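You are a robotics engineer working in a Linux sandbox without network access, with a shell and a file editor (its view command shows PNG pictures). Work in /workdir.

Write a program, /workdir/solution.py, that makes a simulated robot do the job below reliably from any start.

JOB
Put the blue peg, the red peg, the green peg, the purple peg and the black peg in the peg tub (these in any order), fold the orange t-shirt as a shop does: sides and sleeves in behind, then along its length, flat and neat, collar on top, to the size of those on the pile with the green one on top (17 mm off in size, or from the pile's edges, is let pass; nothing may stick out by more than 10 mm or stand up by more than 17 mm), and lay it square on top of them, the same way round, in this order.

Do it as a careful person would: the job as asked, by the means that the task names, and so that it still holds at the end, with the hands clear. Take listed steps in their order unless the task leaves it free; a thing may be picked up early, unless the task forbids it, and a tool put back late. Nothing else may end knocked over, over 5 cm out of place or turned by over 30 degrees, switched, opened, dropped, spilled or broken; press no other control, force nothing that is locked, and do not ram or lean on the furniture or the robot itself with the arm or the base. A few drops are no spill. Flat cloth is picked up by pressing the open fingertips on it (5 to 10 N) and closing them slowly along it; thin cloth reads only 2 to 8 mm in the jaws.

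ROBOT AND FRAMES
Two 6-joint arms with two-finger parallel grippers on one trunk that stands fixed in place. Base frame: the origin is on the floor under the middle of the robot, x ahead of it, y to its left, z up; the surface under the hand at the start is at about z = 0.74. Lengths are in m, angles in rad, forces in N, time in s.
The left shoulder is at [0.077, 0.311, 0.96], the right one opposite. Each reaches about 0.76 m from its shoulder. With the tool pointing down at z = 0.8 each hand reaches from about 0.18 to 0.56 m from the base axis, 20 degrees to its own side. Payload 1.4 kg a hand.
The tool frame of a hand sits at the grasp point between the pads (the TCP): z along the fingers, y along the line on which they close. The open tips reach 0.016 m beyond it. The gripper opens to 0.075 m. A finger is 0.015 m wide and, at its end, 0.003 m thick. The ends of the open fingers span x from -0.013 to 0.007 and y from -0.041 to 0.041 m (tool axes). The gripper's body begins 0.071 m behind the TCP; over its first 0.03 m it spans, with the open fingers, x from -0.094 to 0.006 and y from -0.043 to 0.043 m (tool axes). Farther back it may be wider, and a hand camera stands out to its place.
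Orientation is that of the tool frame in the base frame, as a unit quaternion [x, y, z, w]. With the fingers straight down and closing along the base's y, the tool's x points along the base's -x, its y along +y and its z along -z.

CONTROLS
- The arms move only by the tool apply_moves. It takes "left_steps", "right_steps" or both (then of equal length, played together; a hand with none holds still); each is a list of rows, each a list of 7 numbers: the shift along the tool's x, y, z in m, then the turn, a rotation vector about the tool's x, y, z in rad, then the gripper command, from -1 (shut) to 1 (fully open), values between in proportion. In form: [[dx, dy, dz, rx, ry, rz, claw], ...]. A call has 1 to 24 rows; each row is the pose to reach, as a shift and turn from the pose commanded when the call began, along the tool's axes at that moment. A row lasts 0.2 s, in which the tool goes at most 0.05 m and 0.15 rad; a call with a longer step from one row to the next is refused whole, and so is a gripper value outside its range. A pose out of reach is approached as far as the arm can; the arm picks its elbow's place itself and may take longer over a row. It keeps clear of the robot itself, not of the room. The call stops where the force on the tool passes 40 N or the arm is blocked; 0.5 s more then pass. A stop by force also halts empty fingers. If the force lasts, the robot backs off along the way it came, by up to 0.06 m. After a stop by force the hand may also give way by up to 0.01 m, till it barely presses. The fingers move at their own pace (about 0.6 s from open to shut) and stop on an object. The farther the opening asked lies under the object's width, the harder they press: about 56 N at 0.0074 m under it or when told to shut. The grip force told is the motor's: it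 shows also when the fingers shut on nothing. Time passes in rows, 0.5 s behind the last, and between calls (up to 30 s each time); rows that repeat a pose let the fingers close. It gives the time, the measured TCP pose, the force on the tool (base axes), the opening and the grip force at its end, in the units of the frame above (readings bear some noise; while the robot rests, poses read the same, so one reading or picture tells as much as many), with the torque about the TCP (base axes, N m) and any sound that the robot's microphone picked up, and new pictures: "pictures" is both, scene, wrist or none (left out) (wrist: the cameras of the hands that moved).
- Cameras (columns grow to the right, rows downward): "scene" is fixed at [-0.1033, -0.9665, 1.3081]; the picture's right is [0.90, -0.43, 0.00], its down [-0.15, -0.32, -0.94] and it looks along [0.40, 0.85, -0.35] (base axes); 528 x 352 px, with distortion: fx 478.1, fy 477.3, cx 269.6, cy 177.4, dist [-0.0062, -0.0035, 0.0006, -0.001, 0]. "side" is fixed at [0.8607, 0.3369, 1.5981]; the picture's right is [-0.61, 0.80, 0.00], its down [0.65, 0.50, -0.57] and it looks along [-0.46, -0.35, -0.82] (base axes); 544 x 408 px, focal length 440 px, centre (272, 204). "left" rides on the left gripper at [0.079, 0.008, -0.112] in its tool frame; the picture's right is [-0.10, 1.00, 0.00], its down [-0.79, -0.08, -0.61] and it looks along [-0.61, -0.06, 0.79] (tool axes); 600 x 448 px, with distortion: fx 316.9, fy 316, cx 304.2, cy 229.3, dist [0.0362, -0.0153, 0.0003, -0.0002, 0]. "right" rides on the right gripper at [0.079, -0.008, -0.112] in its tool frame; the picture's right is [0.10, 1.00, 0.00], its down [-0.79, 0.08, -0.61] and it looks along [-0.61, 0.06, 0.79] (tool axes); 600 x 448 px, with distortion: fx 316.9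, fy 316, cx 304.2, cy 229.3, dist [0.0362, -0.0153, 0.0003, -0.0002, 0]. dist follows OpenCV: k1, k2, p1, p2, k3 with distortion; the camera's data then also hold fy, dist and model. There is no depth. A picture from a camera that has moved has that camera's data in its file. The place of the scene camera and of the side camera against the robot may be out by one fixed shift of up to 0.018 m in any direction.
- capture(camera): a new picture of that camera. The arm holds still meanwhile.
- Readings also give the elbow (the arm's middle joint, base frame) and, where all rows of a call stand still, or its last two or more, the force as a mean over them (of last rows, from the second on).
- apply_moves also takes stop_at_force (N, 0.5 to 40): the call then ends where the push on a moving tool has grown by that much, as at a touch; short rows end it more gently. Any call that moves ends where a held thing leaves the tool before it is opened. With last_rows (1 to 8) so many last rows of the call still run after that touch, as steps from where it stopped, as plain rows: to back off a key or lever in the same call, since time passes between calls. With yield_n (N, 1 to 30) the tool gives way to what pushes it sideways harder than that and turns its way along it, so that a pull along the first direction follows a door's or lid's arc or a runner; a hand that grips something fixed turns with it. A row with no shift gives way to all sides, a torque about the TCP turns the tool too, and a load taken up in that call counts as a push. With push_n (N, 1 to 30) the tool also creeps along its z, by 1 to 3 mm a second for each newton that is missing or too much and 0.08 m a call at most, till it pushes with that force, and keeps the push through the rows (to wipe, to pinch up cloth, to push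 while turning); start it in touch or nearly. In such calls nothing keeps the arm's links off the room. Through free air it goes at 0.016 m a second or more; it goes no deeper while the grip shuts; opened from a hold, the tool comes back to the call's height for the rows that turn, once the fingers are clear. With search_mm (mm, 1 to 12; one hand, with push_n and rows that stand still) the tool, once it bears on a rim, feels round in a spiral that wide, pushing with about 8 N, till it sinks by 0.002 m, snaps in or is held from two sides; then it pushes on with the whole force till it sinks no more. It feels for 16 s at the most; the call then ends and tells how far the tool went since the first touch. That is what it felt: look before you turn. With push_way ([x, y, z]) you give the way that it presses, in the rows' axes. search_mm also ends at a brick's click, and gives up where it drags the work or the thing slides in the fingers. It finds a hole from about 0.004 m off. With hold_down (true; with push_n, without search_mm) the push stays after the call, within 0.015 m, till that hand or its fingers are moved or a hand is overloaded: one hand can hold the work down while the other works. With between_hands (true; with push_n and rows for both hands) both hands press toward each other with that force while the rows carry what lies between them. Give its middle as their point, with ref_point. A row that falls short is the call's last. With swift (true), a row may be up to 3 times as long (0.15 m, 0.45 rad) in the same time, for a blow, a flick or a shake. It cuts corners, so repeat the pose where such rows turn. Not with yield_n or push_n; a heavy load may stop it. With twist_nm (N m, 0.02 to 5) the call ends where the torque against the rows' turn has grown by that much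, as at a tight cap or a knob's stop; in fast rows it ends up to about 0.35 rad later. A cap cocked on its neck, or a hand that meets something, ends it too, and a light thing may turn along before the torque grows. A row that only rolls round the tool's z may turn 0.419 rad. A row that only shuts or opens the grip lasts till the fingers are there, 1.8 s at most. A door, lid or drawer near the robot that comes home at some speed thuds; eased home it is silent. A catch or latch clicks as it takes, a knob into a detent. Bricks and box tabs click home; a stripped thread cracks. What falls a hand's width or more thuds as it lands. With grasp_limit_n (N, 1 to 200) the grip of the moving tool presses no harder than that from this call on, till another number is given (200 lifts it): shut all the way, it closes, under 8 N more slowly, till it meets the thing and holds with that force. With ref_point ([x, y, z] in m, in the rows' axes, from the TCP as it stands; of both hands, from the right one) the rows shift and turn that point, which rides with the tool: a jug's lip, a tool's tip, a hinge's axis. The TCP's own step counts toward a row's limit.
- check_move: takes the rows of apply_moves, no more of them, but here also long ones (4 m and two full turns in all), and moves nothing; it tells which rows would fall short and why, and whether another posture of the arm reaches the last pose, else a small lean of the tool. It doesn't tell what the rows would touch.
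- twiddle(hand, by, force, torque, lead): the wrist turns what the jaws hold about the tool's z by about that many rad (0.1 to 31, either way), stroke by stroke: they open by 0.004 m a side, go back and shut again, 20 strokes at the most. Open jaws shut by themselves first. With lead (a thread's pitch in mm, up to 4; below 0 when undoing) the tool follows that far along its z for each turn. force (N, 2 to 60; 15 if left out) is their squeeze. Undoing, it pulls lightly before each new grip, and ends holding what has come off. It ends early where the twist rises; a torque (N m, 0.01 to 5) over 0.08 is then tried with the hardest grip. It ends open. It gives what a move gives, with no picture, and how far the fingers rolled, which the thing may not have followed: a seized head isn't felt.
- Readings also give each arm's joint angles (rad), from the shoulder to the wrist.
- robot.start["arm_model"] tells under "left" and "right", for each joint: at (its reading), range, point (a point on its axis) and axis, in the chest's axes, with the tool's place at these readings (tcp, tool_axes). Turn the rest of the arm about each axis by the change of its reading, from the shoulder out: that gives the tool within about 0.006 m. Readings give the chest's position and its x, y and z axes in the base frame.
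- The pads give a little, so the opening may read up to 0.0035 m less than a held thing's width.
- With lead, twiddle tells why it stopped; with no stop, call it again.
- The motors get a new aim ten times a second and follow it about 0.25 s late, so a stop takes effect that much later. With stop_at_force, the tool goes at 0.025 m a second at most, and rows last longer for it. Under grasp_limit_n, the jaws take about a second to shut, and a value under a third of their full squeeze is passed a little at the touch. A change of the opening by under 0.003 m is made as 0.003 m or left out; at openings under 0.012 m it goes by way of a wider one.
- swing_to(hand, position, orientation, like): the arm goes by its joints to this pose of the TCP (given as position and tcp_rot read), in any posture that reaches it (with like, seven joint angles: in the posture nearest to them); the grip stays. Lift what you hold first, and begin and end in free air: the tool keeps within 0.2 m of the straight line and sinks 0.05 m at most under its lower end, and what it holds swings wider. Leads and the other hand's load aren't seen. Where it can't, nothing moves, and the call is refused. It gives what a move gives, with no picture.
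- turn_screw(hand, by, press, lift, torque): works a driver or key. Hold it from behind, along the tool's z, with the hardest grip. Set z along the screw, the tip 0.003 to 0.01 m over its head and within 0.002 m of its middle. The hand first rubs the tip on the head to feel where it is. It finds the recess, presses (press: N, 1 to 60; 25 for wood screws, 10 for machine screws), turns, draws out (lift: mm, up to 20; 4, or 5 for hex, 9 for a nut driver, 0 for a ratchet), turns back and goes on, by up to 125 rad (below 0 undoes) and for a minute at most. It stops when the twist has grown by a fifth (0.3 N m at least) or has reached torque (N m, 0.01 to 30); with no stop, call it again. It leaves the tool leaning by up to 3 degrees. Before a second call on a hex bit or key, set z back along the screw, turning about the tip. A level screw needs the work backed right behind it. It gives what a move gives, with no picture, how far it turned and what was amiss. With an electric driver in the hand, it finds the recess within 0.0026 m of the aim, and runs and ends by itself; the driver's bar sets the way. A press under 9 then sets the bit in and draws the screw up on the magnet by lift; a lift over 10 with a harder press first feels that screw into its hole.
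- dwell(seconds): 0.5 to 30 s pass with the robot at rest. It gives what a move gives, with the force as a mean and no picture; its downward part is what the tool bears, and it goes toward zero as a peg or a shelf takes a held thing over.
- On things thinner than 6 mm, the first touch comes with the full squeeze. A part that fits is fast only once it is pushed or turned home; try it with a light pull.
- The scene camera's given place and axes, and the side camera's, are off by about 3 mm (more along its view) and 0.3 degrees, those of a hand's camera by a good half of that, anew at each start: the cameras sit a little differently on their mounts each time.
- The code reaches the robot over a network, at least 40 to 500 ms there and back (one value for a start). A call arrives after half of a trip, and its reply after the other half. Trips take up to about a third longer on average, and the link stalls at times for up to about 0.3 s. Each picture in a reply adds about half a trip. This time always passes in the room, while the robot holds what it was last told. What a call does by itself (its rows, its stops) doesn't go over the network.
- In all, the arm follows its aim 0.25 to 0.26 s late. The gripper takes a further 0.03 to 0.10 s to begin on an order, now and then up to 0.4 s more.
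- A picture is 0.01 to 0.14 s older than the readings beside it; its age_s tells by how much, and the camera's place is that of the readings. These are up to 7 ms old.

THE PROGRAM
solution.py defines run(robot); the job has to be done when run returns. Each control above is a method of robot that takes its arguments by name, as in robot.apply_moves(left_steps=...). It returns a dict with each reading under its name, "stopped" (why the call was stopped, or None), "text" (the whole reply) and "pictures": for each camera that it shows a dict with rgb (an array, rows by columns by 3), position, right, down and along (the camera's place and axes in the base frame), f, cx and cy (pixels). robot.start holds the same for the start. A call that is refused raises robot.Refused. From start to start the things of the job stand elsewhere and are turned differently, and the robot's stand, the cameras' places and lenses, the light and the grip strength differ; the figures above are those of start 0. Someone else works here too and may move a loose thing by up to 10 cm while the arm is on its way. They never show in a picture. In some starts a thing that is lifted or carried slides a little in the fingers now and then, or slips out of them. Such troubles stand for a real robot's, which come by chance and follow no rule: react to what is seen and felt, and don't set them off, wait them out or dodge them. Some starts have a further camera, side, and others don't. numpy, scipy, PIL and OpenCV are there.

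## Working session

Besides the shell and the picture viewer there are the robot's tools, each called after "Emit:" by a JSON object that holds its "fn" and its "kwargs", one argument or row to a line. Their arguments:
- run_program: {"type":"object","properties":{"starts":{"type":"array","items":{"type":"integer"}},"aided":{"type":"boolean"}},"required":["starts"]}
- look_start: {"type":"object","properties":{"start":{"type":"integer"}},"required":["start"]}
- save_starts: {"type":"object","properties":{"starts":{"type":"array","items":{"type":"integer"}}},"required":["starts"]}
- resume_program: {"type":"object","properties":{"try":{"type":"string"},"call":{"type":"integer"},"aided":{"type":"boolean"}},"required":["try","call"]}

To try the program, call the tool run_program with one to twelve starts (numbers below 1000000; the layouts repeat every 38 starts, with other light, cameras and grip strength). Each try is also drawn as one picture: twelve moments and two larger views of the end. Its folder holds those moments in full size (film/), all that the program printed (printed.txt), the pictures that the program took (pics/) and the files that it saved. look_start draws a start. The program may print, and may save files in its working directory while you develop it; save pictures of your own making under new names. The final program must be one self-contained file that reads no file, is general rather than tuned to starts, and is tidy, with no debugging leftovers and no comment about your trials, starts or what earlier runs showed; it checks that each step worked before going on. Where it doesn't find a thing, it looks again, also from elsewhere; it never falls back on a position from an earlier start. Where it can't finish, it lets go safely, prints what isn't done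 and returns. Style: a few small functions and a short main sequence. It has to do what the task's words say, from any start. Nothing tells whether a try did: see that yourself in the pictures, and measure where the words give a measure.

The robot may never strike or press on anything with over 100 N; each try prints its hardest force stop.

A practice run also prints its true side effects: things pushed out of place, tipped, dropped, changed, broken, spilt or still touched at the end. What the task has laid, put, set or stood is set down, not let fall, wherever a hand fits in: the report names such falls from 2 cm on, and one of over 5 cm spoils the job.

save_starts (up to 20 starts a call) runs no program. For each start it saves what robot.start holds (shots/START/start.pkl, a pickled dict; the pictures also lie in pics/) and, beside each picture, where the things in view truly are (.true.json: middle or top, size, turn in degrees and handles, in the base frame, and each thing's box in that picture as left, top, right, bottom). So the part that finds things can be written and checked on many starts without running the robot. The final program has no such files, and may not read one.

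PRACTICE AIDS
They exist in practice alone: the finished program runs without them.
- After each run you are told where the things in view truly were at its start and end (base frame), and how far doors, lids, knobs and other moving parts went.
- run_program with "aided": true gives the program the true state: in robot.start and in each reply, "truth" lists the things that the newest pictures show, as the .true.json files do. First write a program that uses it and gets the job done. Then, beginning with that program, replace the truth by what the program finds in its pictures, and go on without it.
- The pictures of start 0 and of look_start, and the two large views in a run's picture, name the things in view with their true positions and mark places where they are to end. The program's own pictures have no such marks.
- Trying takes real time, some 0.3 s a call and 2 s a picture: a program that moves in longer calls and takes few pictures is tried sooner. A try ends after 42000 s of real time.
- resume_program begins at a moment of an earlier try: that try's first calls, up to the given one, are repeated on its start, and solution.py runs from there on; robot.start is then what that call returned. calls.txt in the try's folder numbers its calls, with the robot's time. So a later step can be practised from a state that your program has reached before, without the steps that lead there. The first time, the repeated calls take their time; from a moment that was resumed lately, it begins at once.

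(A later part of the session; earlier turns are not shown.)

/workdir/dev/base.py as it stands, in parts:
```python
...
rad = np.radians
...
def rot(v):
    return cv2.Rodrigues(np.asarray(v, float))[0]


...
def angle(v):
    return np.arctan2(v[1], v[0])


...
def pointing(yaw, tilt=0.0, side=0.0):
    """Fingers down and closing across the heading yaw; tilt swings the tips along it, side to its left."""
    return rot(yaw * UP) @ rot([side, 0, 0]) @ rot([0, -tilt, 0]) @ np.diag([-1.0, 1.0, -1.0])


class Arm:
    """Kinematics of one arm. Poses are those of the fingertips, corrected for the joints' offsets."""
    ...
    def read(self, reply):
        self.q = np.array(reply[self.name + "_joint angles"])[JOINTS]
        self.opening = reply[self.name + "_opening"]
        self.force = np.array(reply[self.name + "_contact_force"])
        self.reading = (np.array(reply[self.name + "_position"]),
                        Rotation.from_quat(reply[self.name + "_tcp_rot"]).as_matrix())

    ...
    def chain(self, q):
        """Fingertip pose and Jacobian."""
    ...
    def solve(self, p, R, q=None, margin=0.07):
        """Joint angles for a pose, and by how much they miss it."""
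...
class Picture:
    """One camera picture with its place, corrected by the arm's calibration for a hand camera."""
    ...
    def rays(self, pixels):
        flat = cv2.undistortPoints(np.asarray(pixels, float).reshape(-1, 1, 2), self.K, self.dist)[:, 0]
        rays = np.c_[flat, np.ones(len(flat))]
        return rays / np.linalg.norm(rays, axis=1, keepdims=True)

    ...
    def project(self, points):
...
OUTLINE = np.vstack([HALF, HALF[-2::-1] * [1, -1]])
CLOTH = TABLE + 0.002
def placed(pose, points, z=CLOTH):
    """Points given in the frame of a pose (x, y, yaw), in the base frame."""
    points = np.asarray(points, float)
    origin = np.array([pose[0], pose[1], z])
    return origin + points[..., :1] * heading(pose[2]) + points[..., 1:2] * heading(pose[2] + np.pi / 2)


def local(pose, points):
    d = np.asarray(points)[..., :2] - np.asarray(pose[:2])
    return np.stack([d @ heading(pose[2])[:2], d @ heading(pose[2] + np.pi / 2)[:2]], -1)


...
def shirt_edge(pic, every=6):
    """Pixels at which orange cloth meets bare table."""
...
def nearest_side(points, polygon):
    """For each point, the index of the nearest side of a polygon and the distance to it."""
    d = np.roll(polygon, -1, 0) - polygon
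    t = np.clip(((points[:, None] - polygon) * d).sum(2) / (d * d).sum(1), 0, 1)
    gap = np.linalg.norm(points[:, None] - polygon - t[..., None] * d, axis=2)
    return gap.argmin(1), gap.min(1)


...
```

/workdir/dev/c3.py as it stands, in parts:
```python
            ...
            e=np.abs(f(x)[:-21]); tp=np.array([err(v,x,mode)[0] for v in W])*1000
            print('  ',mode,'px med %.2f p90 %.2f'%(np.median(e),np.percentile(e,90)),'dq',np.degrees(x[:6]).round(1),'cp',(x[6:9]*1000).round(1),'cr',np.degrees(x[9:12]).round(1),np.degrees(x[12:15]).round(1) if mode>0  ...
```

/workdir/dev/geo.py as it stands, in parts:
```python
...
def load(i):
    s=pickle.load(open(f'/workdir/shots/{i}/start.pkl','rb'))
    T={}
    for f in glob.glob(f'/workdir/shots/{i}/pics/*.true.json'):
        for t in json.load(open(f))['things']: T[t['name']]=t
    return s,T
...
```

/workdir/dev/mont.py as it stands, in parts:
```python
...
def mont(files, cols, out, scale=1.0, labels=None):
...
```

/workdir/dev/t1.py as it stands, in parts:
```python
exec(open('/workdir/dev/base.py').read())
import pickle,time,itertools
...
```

```bash
cd /workdir && cat > dev/ld.py <<'E'
"""Loads a try's pictures as Picture objects. exec after the solution's code."""
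import pickle, glob, json, os
def load_run(d):
    st, log = pickle.load(open(d + '/log.pkl', 'rb'))
    arms = {h: Arm(st, h) for h in ('left', 'right')}
    files = sorted(f for f in glob.glob(d + '/pics/*.png') if not os.path.basename(f).startswith('000'))
    pics = []
    for i, (name, kw, r) in enumerate(log):
        if 'left_joint angles' in r:
            for a in arms.values(): a.read(r)
        if name == 'capture':
            f = files.pop(0); assert kw['camera'] in f, (f, kw)
            data = json.load(open(f[:-4] + '.json')); data['rgb'] = cv2.imread(f)[..., ::-1].copy()
            p = Picture(data, arms.get(kw['camera'])); p.call = i + 1; p.truth = r.get('truth'); p.file = f
            if p.arm: p.opening = p.arm.opening
            pics.append(p)
    return st, arms, pics, log
def shirt_of(truth):
    c = np.array([t for t in truth if 'orange' in t['name']][0]['own_corners'])[:, :2]
    v = (c[1] - c[0]) + (c[2] - c[3]); return np.r_[(c[0] + c[1]) / 2, angle(v) - np.pi / 2]
def load_005(s):
    d = f'/workdir/runs/005_start{s}'; st = pickle.load(open(d + '/start.pkl', 'rb')); L = pickle.load(open(d + '/log.pkl', 'rb'))
    arms = {h: Arm(st, h) for h in ('left', 'right')}; pics = []
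    for tag, cmd, r in L:
        for a in arms.values(): a.read(r)
        for h, p in r.get('pictures', {}).items():
            if h in arms: pics.append(Picture(p, arms[h])); pics[-1].truth = r.get('truth')
    return st, arms, pics
E
cat > dev/t2.py <<'E'
exec(open('/workdir/dev/base.py').read()); exec(open('/workdir/dev/ld.py').read())
np.set_printoptions(precision=1,suppress=True,linewidth=170)
def fit(pics,arm,sh,free):
    views=[(p,e,p.rays(e)) for p in pics for e in [shirt_edge(p)] if len(e)>15 and p.arm is arm]
    spread=np.r_[rad([1.5,1.5,1.5,3,3,3]),[0.002]*3,rad([0.3]*3),np.array([0.01,0.01,0.02,.01,.01,.01,.05,.05,.05])*free+1e-7]
    def place(p,x):
        tip,R=arm.chain(p.q+x[:6])[:2]; tip=tip+R@x[15:18]; R=R@rot(x[18:21])
        return tip+R@(p.local[0]+x[6:9]),R@rot(x[9:12])@p.local[1]
    def mis(x,sides):
        co=placed(sh+x[12:15],OUTLINE); out=[]
        for (p,_,r),k in zip(views,sides):
            c,R=place(p,x); n=np.cross(co-c,np.roll(co,-1,0)-c); n/=np.linalg.norm(n,axis=1,keepdims=True); out.append(317*(n[k]*(r@R.T)).sum(1))
        return np.concatenate(out)
    x=np.zeros(21)
    for sc in (20,8,3,1.5,1.5):
        sides=[]
        for p,_,r in views:
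            c,R=place(p,x); d=r@R.T; sides.append(nearest_side(local(sh+x[12:15],c+d*((CLOTH-c[2])/d[:,2:])),OUTLINE)[0])
        def cost(y):
            e=mis(y*spread,sides); return np.r_[0.3*e/(1+(e/sc)**2)**0.3,y]
        x=least_squares(cost,x/spread,max_nfev=8).x*spread
    e=np.abs(mis(x,sides))
    q=arm.solve(np.array([0.42,arm.points[0,1],0.75]),pointing(0))[0]; t0,R=arm.chain(q)[:2]; t1,R1=arm.chain(q+x[:6])[:2]
    print(' free',free[[0,3,6]],'med %.2f p90 %.2f'%(np.median(e),np.percentile(e,90)),'off',np.degrees(x[:6]),'mnt',x[6:9]*1e3,'sh',x[12:15]*[1e3,1e3,57.3],'tool',x[15:18]*1e3,np.degrees(x[18:]),'tiperr',(t1+R1@x[15:18]-t0)*1e3)
F=[np.repeat(v,3) for v in ([0,0,0],[1,0,0],[0,1,0],[0,1,1])]
for s in (150,302):
    st,arms,pics,log=load_run(f'/workdir/runs/006_start{s}'); print(s)
    for f in F: fit(pics[:5],arms['right'],shirt_of(st['truth']),f)
for s in (2,12,28):
    st,arms,pics=load_005(s); print(s)
    for f in F: fit(pics,arms['right'],shirt_of(st['truth']),f)
E
python3 dev/t2.py
```

```text
150
 free [0 0 0] med 0.85 p90 5.64 off [ 0.2  1.1 -1.7  3.7  0.8 -2.2] mnt [-6.7  2.8 -0.3] sh [-0. -0.  0.] tool [-0.  0. -0.] [ 0.  0. -0.] tiperr [-8.7 -2.6  1.3]
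 free [1 0 0] med 0.37 p90 2.43 off [-0.3 -0.3  0.8  3.8  0.5 -3.1] mnt [-2.4 -1.1  0.9] sh [-19.3  -7.6  -0. ] tool [-0. -0.  0.] [ 0. -0. -0.] tiperr [-21.4  -5.7   3.2]
 free [0 1 0] med 0.90 p90 3.52 off [-0.3  0.6 -0.1  2.7  0.3 -2.8] mnt [-0.5  0.3 -0.2] sh [-0. -0.  0.] tool [-13.2   7.9  -4.2] [0. 0. 0.] tiperr [-0.6  3.9  2.6]
 free [0 1 1] med 0.59 p90 3.61 off [-1.  -0.5  0.2  3.  -0.5 -1.7] mnt [-0.6  0.2  0.1] sh [-0. -0.  0.] tool [-14.3   5.8   3.7] [ 2.3  0.7 -1.9] tiperr [1.1 0.  0.4]
302
 free [0 0 0] med 0.90 p90 5.33 off [ 1.4  0.2 -1.5  4.1  1.5 -1.2] mnt [-6.6  1.9  0.6] sh [-0. -0. -0.] tool [-0.  0. -0.] [ 0.  0. -0.] tiperr [-8.6  2.9  6.1]
 free [1 0 0] med 0.45 p90 1.44 off [-0.2 -0.7  0.7  4.2  0.7 -3. ] mnt [-0.8  0.3  0.7] sh [-20.1 -11.5   0.1] tool [-0.  0.  0.] [ 0. -0. -0.] tiperr [-21.4  -5.5   5.9]
 free [0 1 0] med 0.89 p90 4.32 off [ 1.  -0.4 -0.3  3.5  1.2 -1.5] mnt [-0.4  0.2 -0. ] sh [-0. -0. -0.] tool [-11.    3.9  -0.5] [ 0.  0. -0.] tiperr [-0.9  5.7  6. ]
 free [0 1 1] med 0.91 p90 3.45 off [-0.5 -0.1  0.8  2.4 -0.3 -1.3] mnt [-0.5  0.4 -0.3] sh [-0. -0. -0.] tool [-13.6   9.7  -7.5] [ 2.3  1.  -1.7] tiperr [-1.7  6.6  7.3]
2
 free [0 0 0] med 1.13 p90 2.80 off [ 0.3 -0.4  1.4 -2.9  0.1 -2.5] mnt [ 7.3  1.7 -6.4] sh [ 0. -0.  0.] tool [ 0.  0. -0.] [-0. -0.  0.] tiperr [ 4.4  0.2 -3.5]
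 free [1 0 0] med 0.99 p90 2.77 off [ 0.3 -0.   0.5 -2.8  0.6 -2.6] mnt [ 5.8  0.9 -5.3] sh [ 6.4 -2.2  0.2] tool [ 0.  0. -0.] [ 0. -0.  0.] tiperr [ 8.6 -1.6 -3.3]
 free [0 1 0] med 0.95 p90 2.68 off [ 0.3  0.2  1.  -2.9  0.  -2.6] mnt [ 0.4  0.1 -0.4] sh [ 0. -0.  0.] tool [ 9.2  2.2 -9.6] [ 0. -0.  0.] tiperr [-4.5  1.4  3.5]
 free [0 1 1] med 0.83 p90 2.67 off [ 0.2  0.3  0.6 -2.4 -0.1 -1.4] mnt [ 0.3  0.  -0.4] sh [ 0. -0.  0.] tool [  8.3   0.8 -10.3] [ 0.2 -1.9 -1.3] tiperr [-3.1  0.8  5.1]
12
 free [0 0 0] med 0.72 p90 1.81 off [ 1.2 -0.5  0.8 -1.3  2.4 -2.2] mnt [ 1.8  0.2 -2.7] sh [-0. -0. -0.] tool [ 0. -0. -0.] [-0. -0. -0.] tiperr [ 2.1 -1.7 -0.1]
 free [1 0 0] med 0.60 p90 1.65 off [ 0.7 -0.4  0.8 -1.1  2.5 -2.3] mnt [ 1.8 -0.2 -2.8] sh [-1.7 -2.6 -0.4] tool [ 0.  0. -0.] [-0. -0.  0.] tiperr [ 0.8 -4.9 -0.2]
 free [0 1 0] med 0.67 p90 1.77 off [ 1.2 -0.3  1.  -1.7  2.4 -2.2] mnt [ 0.1  0.  -0.2] sh [-0. -0. -0.] tool [ 1.6  0.4 -5. ] [ 0. -0.  0.] tiperr [-0.2 -1.3  2.8]
 free [0 1 1] med 0.65 p90 1.70 off [ 1.2 -0.4  0.9 -1.5  2.4 -1.2] mnt [ 0.  -0.  -0.2] sh [-0. -0.  0.] tool [ 1.2 -0.1 -4.7] [-0.2 -0.7 -1.1] tiperr [ 0.4 -1.1  3.2]
28
 free [0 0 0] med 1.02 p90 2.75 off [ 0.9 -0.2  0.9 -0.9  2.1  0.4] mnt [-0.8 -1.  -3.5] sh [-0.  0. -0.] tool [ 0. -0. -0.] [-0. -0.  0.] tiperr [-1.7 -0.9 -2.1]
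 free [1 0 0] med 0.75 p90 2.16 off [ 0.7 -0.7  1.7 -0.7  2.   0.5] mnt [ 1.  -1.  -3.8] sh [-6.4  0.6 -0.4] tool [ 0. -0. -0.] [ 0. -0. -0.] tiperr [-6.2 -1.7 -0.8]
 free [0 1 0] med 1.04 p90 2.70 off [ 1.   0.   0.9 -1.1  2.2  0.4] mnt [-0.1 -0.1 -0.2] sh [-0.  0. -0.] tool [-1.3 -1.9 -5.6] [-0. -0.  0.] tiperr [-0.5 -2.3  2.1]
 free [0 1 1] med 0.93 p90 2.67 off [ 1.1  0.2  0.7 -1.   2.4  0.2] mnt [-0.  -0.1 -0.3] sh [-0.  0. -0.] tool [-1.  -2.1 -6.3] [-0.7  0.2  0.3] tiperr [-0.3 -2.5  2.7]
```

```bash
cd /workdir && cat > dev/t2.py <<'E'
exec(open('/workdir/dev/base.py').read()); exec(open('/workdir/dev/ld.py').read())
np.set_printoptions(precision=1,suppress=True,linewidth=190)
def fit(pics,arm,sh,free):
    views=[(p,e,p.rays(e)) for p in pics for e in [shirt_edge(p,10)] if len(e)>15 and p.arm is arm]
    spread=np.r_[rad([1.5,1.5,1.5,3,3,3]),[0.002]*3,rad([0.3]*3),np.array([0.01,0.01,0.01,.01,.01,.01,.05,.05,.05,.03,.03,.03])*free+1e-7]
    def model(q,x):
        q=q+x[:6]; J=arm.chain(q)[2]; q=q.copy(); q[1:4]+=x[21:24]*J[2,1:4]/[0.5,0.3,0.15]
        tip,R=arm.chain(q)[:2]; return tip+R@x[15:18]+x[12:15],R@rot(x[18:21])
    def place(p,x):
        tip,R=model(p.q,x)
        return tip+R@(p.local[0]+x[6:9]),R@rot(x[9:12])@p.local[1]
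    co=placed(sh,OUTLINE)
    def mis(x,sides):
        out=[]
        for (p,_,r),k in zip(views,sides):
            c,R=place(p,x); n=np.cross(co-c,np.roll(co,-1,0)-c); n/=np.linalg.norm(n,axis=1,keepdims=True); out.append(317*(n[k]*(r@R.T)).sum(1))
        return np.concatenate(out)
    x=np.zeros(24)
    for sc in (20,8,3,1.5,1.5):
        sides=[]
        for p,_,r in views:
            c,R=place(p,x); d=r@R.T; sides.append(nearest_side(local(sh,c+d*((CLOTH-c[2])/d[:,2:])),OUTLINE)[0])
        def cost(y):
            e=mis(y*spread,sides); return np.r_[0.3*e/(1+(e/sc)**2)**0.3,y]
        r=least_squares(cost,x/spread,max_nfev=6); x=r.x*spread
    e=np.abs(mis(x,sides))
    q=arm.solve(np.array([0.42,arm.points[0,1],0.75]),pointing(0))[0]; t0,R=arm.chain(q)[:2]
    print(free[[0,3,6,9]],'c %.0f med %.2f'%(r.cost,np.median(e)),'off',np.degrees(x[:6]),'mnt',x[6:9]*1e3,*[np.round(v,1) for v,f in zip([x[12:15]*1e3,x[15:18]*1e3,np.degrees(x[18:21]),np.degrees(x[21:])],free[::3]) if f],'tip',(model(q,x)[0]-t0)*1e3)
F=[np.repeat(v,3) for v in ([1,0,0,0],[0,1,0,0],[0,1,1,0],[1,0,0,1],[0,1,0,1],[1,1,1,1])]
for s in (150,):
    st,arms,pics,log=load_run(f'/workdir/runs/006_start{s}'); print(s)
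    for f in F: fit(pics[:5],arms['right'],shirt_of(st['truth']),f)
for s in (2,9,12,24):
    st,arms,pics=load_005(s); print(s)
    for f in F: fit(pics,arms['right'],shirt_of(st['truth']),f)
E
python3 dev/t2.py
```

```text
150
[1 0 0 0] c 15 med 0.36 off [-0.1 -0.5  0.6  4.   0.7 -3. ] mnt [-1.9 -1.2  0.1] [18.7  7.4 -2.4] tip [-1.4  2.6  2.5]
[0 1 0 0] c 33 med 1.16 off [ 0.1  0.7 -0.2  2.8  0.7 -2.4] mnt [-0.5  0.3 -0.2] [-12.6   6.6  -3.9] tip [-0.9  3.8  2.2]
[0 1 1 0] c 19 med 0.63 off [-1.1 -0.2  0.3  2.7 -0.6 -1.8] mnt [-0.6  0.2  0. ] [-14.    5.8   0.8] [ 2.2  0.7 -2. ] tip [ 0.5 -0.2  1.2]
[1 0 0 1] c 15 med 0.39 off [-0.3 -0.7  0.5  4.5  0.6 -3.1] mnt [-2.2 -1.1  0. ] [19.2  7.8 -4.7] [-0.4  0.5  0.2] tip [-1.4  2.   1.3]
[0 1 0 1] c 32 med 1.09 off [-0.2  1.4 -0.9  4.1  0.6 -2.6] mnt [-0.5  0.3 -0.1] [-13.    7.4  -1.8] [-0.4  1.8  0.1] tip [ 0.5  3.2 -0.2]
[1 1 1 1] c 11 med 0.44 off [-0.6 -0.5  0.2  4.3  0.3 -1.8] mnt [-0.2 -0.1  0. ] [17.4  6.6 -4. ] [-4.  -1.5  0.3] [ 0.8 -0.6 -1.5] [-0.1 -0.   0.4] tip [ 1.5 -0.2  1.1]
2
[1 0 0 0] c 58 med 0.99 off [ 0.1  0.4  1.2 -3.6  0.6 -2.6] mnt [ 5.   1.  -3.1] [-7.3  3.6  9. ] tip [-1.2  0.   0.9]
[0 1 0 0] c 59 med 1.09 off [ 0.3  0.2  1.1 -3.   0.1 -2.5] mnt [ 0.3  0.1 -0.4] [  7.7   2.4 -10.5] tip [-3.1  1.8  4.2]
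[0 1 1 0] c 46 med 0.82 off [ 0.2  0.3  0.6 -2.4 -0.  -1.4] mnt [ 0.3  0.  -0.4] [  8.3   0.9 -10.2] [ 0.2 -1.9 -1.3] tip [-3.   1.   5.2]
[1 0 0 1] c 52 med 0.87 off [-0.1 -1.6  2.9 -3.3  0.6 -2.7] mnt [ 4.3  1.1 -1.3] [-6.6  4.1  5.7] [-1.2  1.6 -1. ] tip [-2.6 -0.1  2. ]
[0 1 0 1] c 55 med 1.02 off [ 0.4 -0.9  2.5 -3.2  0.2 -2.6] mnt [ 0.3  0.1 -0.4] [  6.4   1.3 -11. ] [-0.9  1.1 -0.3] tip [-4.9  0.7  4.6]
[1 1 1 1] c 41 med 0.76 off [-0.3 -0.1  1.3 -2.5 -0.  -1.6] mnt [ 0.3  0.  -0.1] [-4.2  3.1  6.4] [ 8.   0.7 -3.3] [ 0.1 -1.6 -1.4] [-0.3  0.8 -0.8] tip [-6.6  0.5  4.4]
9
[1 0 0 0] c 32 med 0.67 off [ 0.7 -0.5  1.7 -0.7  1.2  2.4] mnt [ 1.4  1.5 -1.8] [5.3 0.8 4. ] tip [-2.   2.7  1.4]
[0 1 0 0] c 37 med 0.82 off [ 0.7  0.2  0.8 -0.8  1.3  2.5] mnt [ 0.   0.1 -0.2] [ 0.4  1.5 -5. ] tip [-2.9  3.8  1.3]
[0 1 1 0] c 36 med 0.79 off [ 0.7  0.2  0.8 -0.8  1.3  1.4] mnt [ 0.   0.1 -0.2] [ 0.3  2.  -5.1] [-0.3 -0.3  1.1] tip [-2.8  3.5  1.3]
[1 0 0 1] c 31 med 0.68 off [ 0.6 -1.5  2.2 -0.8  1.1  2.3] mnt [ 1.   1.5 -1.6] [6.1 0.4 3. ] [-0.6 -0.1  0.1] tip [-2.1  2.4  2.6]
[0 1 0 1] c 36 med 0.81 off [ 0.7 -0.1  0.7 -0.7  1.3  2.5] mnt [ 0.   0.1 -0.1] [ 0.6  1.5 -3.7] [-0.1 -0.1 -0. ] tip [-2.5  3.8  1.1]
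[1 1 1 1] c 27 med 0.61 off [ 0.4 -0.8  1.4 -0.2  0.9  1.2] mnt [ 0.1  0.1 -0.3] [ 7.8  0.3 -1.9] [ 1.7  2.3 -6.7] [-0.1 -0.8  0.9] [-0.3 -0.2  0.3] tip [-1.3  3.5  4.4]
12
[1 0 0 0] c 26 med 0.64 off [ 1.1 -0.2  1.2 -1.6  2.4 -2.3] mnt [ 1.4  0.  -1. ] [2.1 1.9 6. ] tip [ 1.6 -0.9  2.8]
[0 1 0 0] c 30 med 0.69 off [ 1.2 -0.3  1.  -1.7  2.4 -2.2] mnt [ 0.1  0.  -0.2] [ 1.3  0.4 -5.1] tip [ 0.2 -1.3  2.9]
[0 1 1 0] c 28 med 0.66 off [ 1.1 -0.3  0.8 -1.5  2.4 -1.2] mnt [ 0.1 -0.  -0.2] [ 1.3 -0.2 -4.4] [-0.2 -0.7 -1.1] tip [ 0.5 -1.2  3.2]
[1 0 0 1] c 23 med 0.50 off [ 1.  -1.2  2.7 -1.5  2.5 -2.3] mnt [ 0.4  0.1 -0.4] [2.7 3.1 4.7] [-0.9  1.6 -1.2] tip [-0.1 -0.5  2.2]
[0 1 0 1] c 27 med 0.62 off [ 1.1 -0.3  2.1 -1.6  2.4 -2.2] mnt [ 0.1  0.  -0.2] [ 1.7  0.4 -5.6] [-0.2  1.5 -0.7] tip [-2.3 -1.6  1.7]
[1 1 1 1] c 21 med 0.47 off [ 1.  -0.7  2.3 -1.1  2.5 -1.3] mnt [ 0.  -0.  -0.1] [2.7 2.6 2.2] [ 1.1 -0.6 -2.4] [-0.4 -0.6 -1. ] [-0.5  1.8 -1.2] tip [-0.4 -0.5  2.2]
24
[1 0 0 0] c 36 med 0.72 off [ 0.3 -0.2  0.8 -2.4  1.8 -2.5] mnt [ 2.9  0.3 -2. ] [-4.8  4.4  3.2] tip [ 1.  -1.2  0.8]
[0 1 0 0] c 41 med 0.80 off [ 0.3 -0.4  0.5 -1.6  1.2 -2.6] mnt [ 0.2  0.1 -0.1] [ 5.6  1.4 -3.2] tip [-0.5 -2.5  3.1]
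[0 1 1 0] c 35 med 0.73 off [-0.1 -0.1 -0.2 -1.   0.8 -1.4] mnt [ 0.3  0.1 -0.1] [ 6.7  1.5 -2.8] [ 0.4 -1.3 -1.4] tip [-0.6 -2.5  3.2]
[1 0 0 1] c 33 med 0.65 off [ 0.3 -1.2  2.2 -2.5  1.7 -2.5] mnt [ 2.4  0.2 -1.3] [-4.3  4.1  1.9] [-0.6  1.2 -0.8] tip [-0.5 -1.4  0.4]
[0 1 0 1] c 36 med 0.74 off [ 0.3 -0.9  1.9 -2.2  1.2 -2.5] mnt [ 0.2  0.1 -0.3] [ 4.4  1.3 -6.5] [-0.6  0.8 -0. ] tip [-3.2 -2.9  3.5]
[1 1 1 1] c 30 med 0.61 off [ 0.  -0.2  1.3 -2.1  1.4 -1.4] mnt [ 0.1 -0.  -0.2] [-3.   3.6 -0. ] [ 3.7 -0.3 -5.9] [ 0.  -0.7 -1.2] [-0.2  0.9 -0.3] tip [-2.5 -1.9  2.4]
```

```bash
cd /workdir && cat > dev/t3.py <<'E'
exec(open('/workdir/dev/base.py').read()); exec(open('/workdir/dev/ld.py').read())
import sys; sys.path.insert(0,'/workdir/dev'); from mont import mont
ims=[]
for s in (9,24,2):
    st,arms,pics=load_005(s); sh=shirt_of(st['truth'])
    tgt=placed(sh,(-0.05,0))
    sc=[np.abs(p.project(tgt)[0]-[300,130]).sum() for p in pics]
    ims.append(pics[int(np.argmin(sc))].rgb[...,::-1])
    g=[t for p in pics for t in p.truth if 'green t' in t['name']]
    if g:
        print(g[0]); sc=[np.abs(p.project(np.array(g[0]['centre']))[0]-[300,130]).sum() for p in pics]
        ims.append(pics[int(np.argmin(sc))].rgb[...,::-1])
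print(np.degrees(arms['right'].limits).round(), arms['right'].points.round(3), arms['right'].axes.round(2))
mont(ims,3,'/workdir/dev/a.png',0.8)
E
python3 dev/t3.py
```

```text
{'name': 'folded green t-shirt', 'centre': [0.562, -0.777, 0.771], 'size': [0.189, 0.229, 0.021], 'yaw': -87.0, 'tilt': 0, 'foot_top_z': [0.761, 0.782]}
{'name': 'folded green t-shirt', 'centre': [0.596, -0.636, 0.771], 'size': [0.189, 0.229, 0.021], 'yaw': -93.0, 'tilt': 0, 'foot_top_z': [0.761, 0.782]}
{'name': 'folded green t-shirt', 'centre': [0.428, -0.499, 0.771], 'size': [0.189, 0.229, 0.021], 'yaw': -87.0, 'tilt': 0, 'foot_top_z': [0.761, 0.782]}
[[-148.  173.]
 [ -88.  118.]
 [   2.  175.]
 [ -88.   88.]
 [   2.  178.]
 [-118.  118.]] [[ 6.000e-02 -3.000e-01  9.190e-01]
 [ 7.300e-02 -2.850e-01  9.600e-01]
 [ 1.500e-01 -1.930e-01  1.195e+00]
 [ 3.130e-01 -1.000e-03  1.195e+00]
 [ 3.400e-01  3.000e-02  1.122e+00]
 [ 3.140e-01  0.000e+00  1.086e+00]] [[ 0.    0.    1.  ]
 [-0.76  0.65  0.  ]
 [-0.76  0.65  0.  ]
 [-0.76  0.65  0.  ]
 [-0.65 -0.76 -0.01]
 [ 0.01  0.01 -1.  ]]
```

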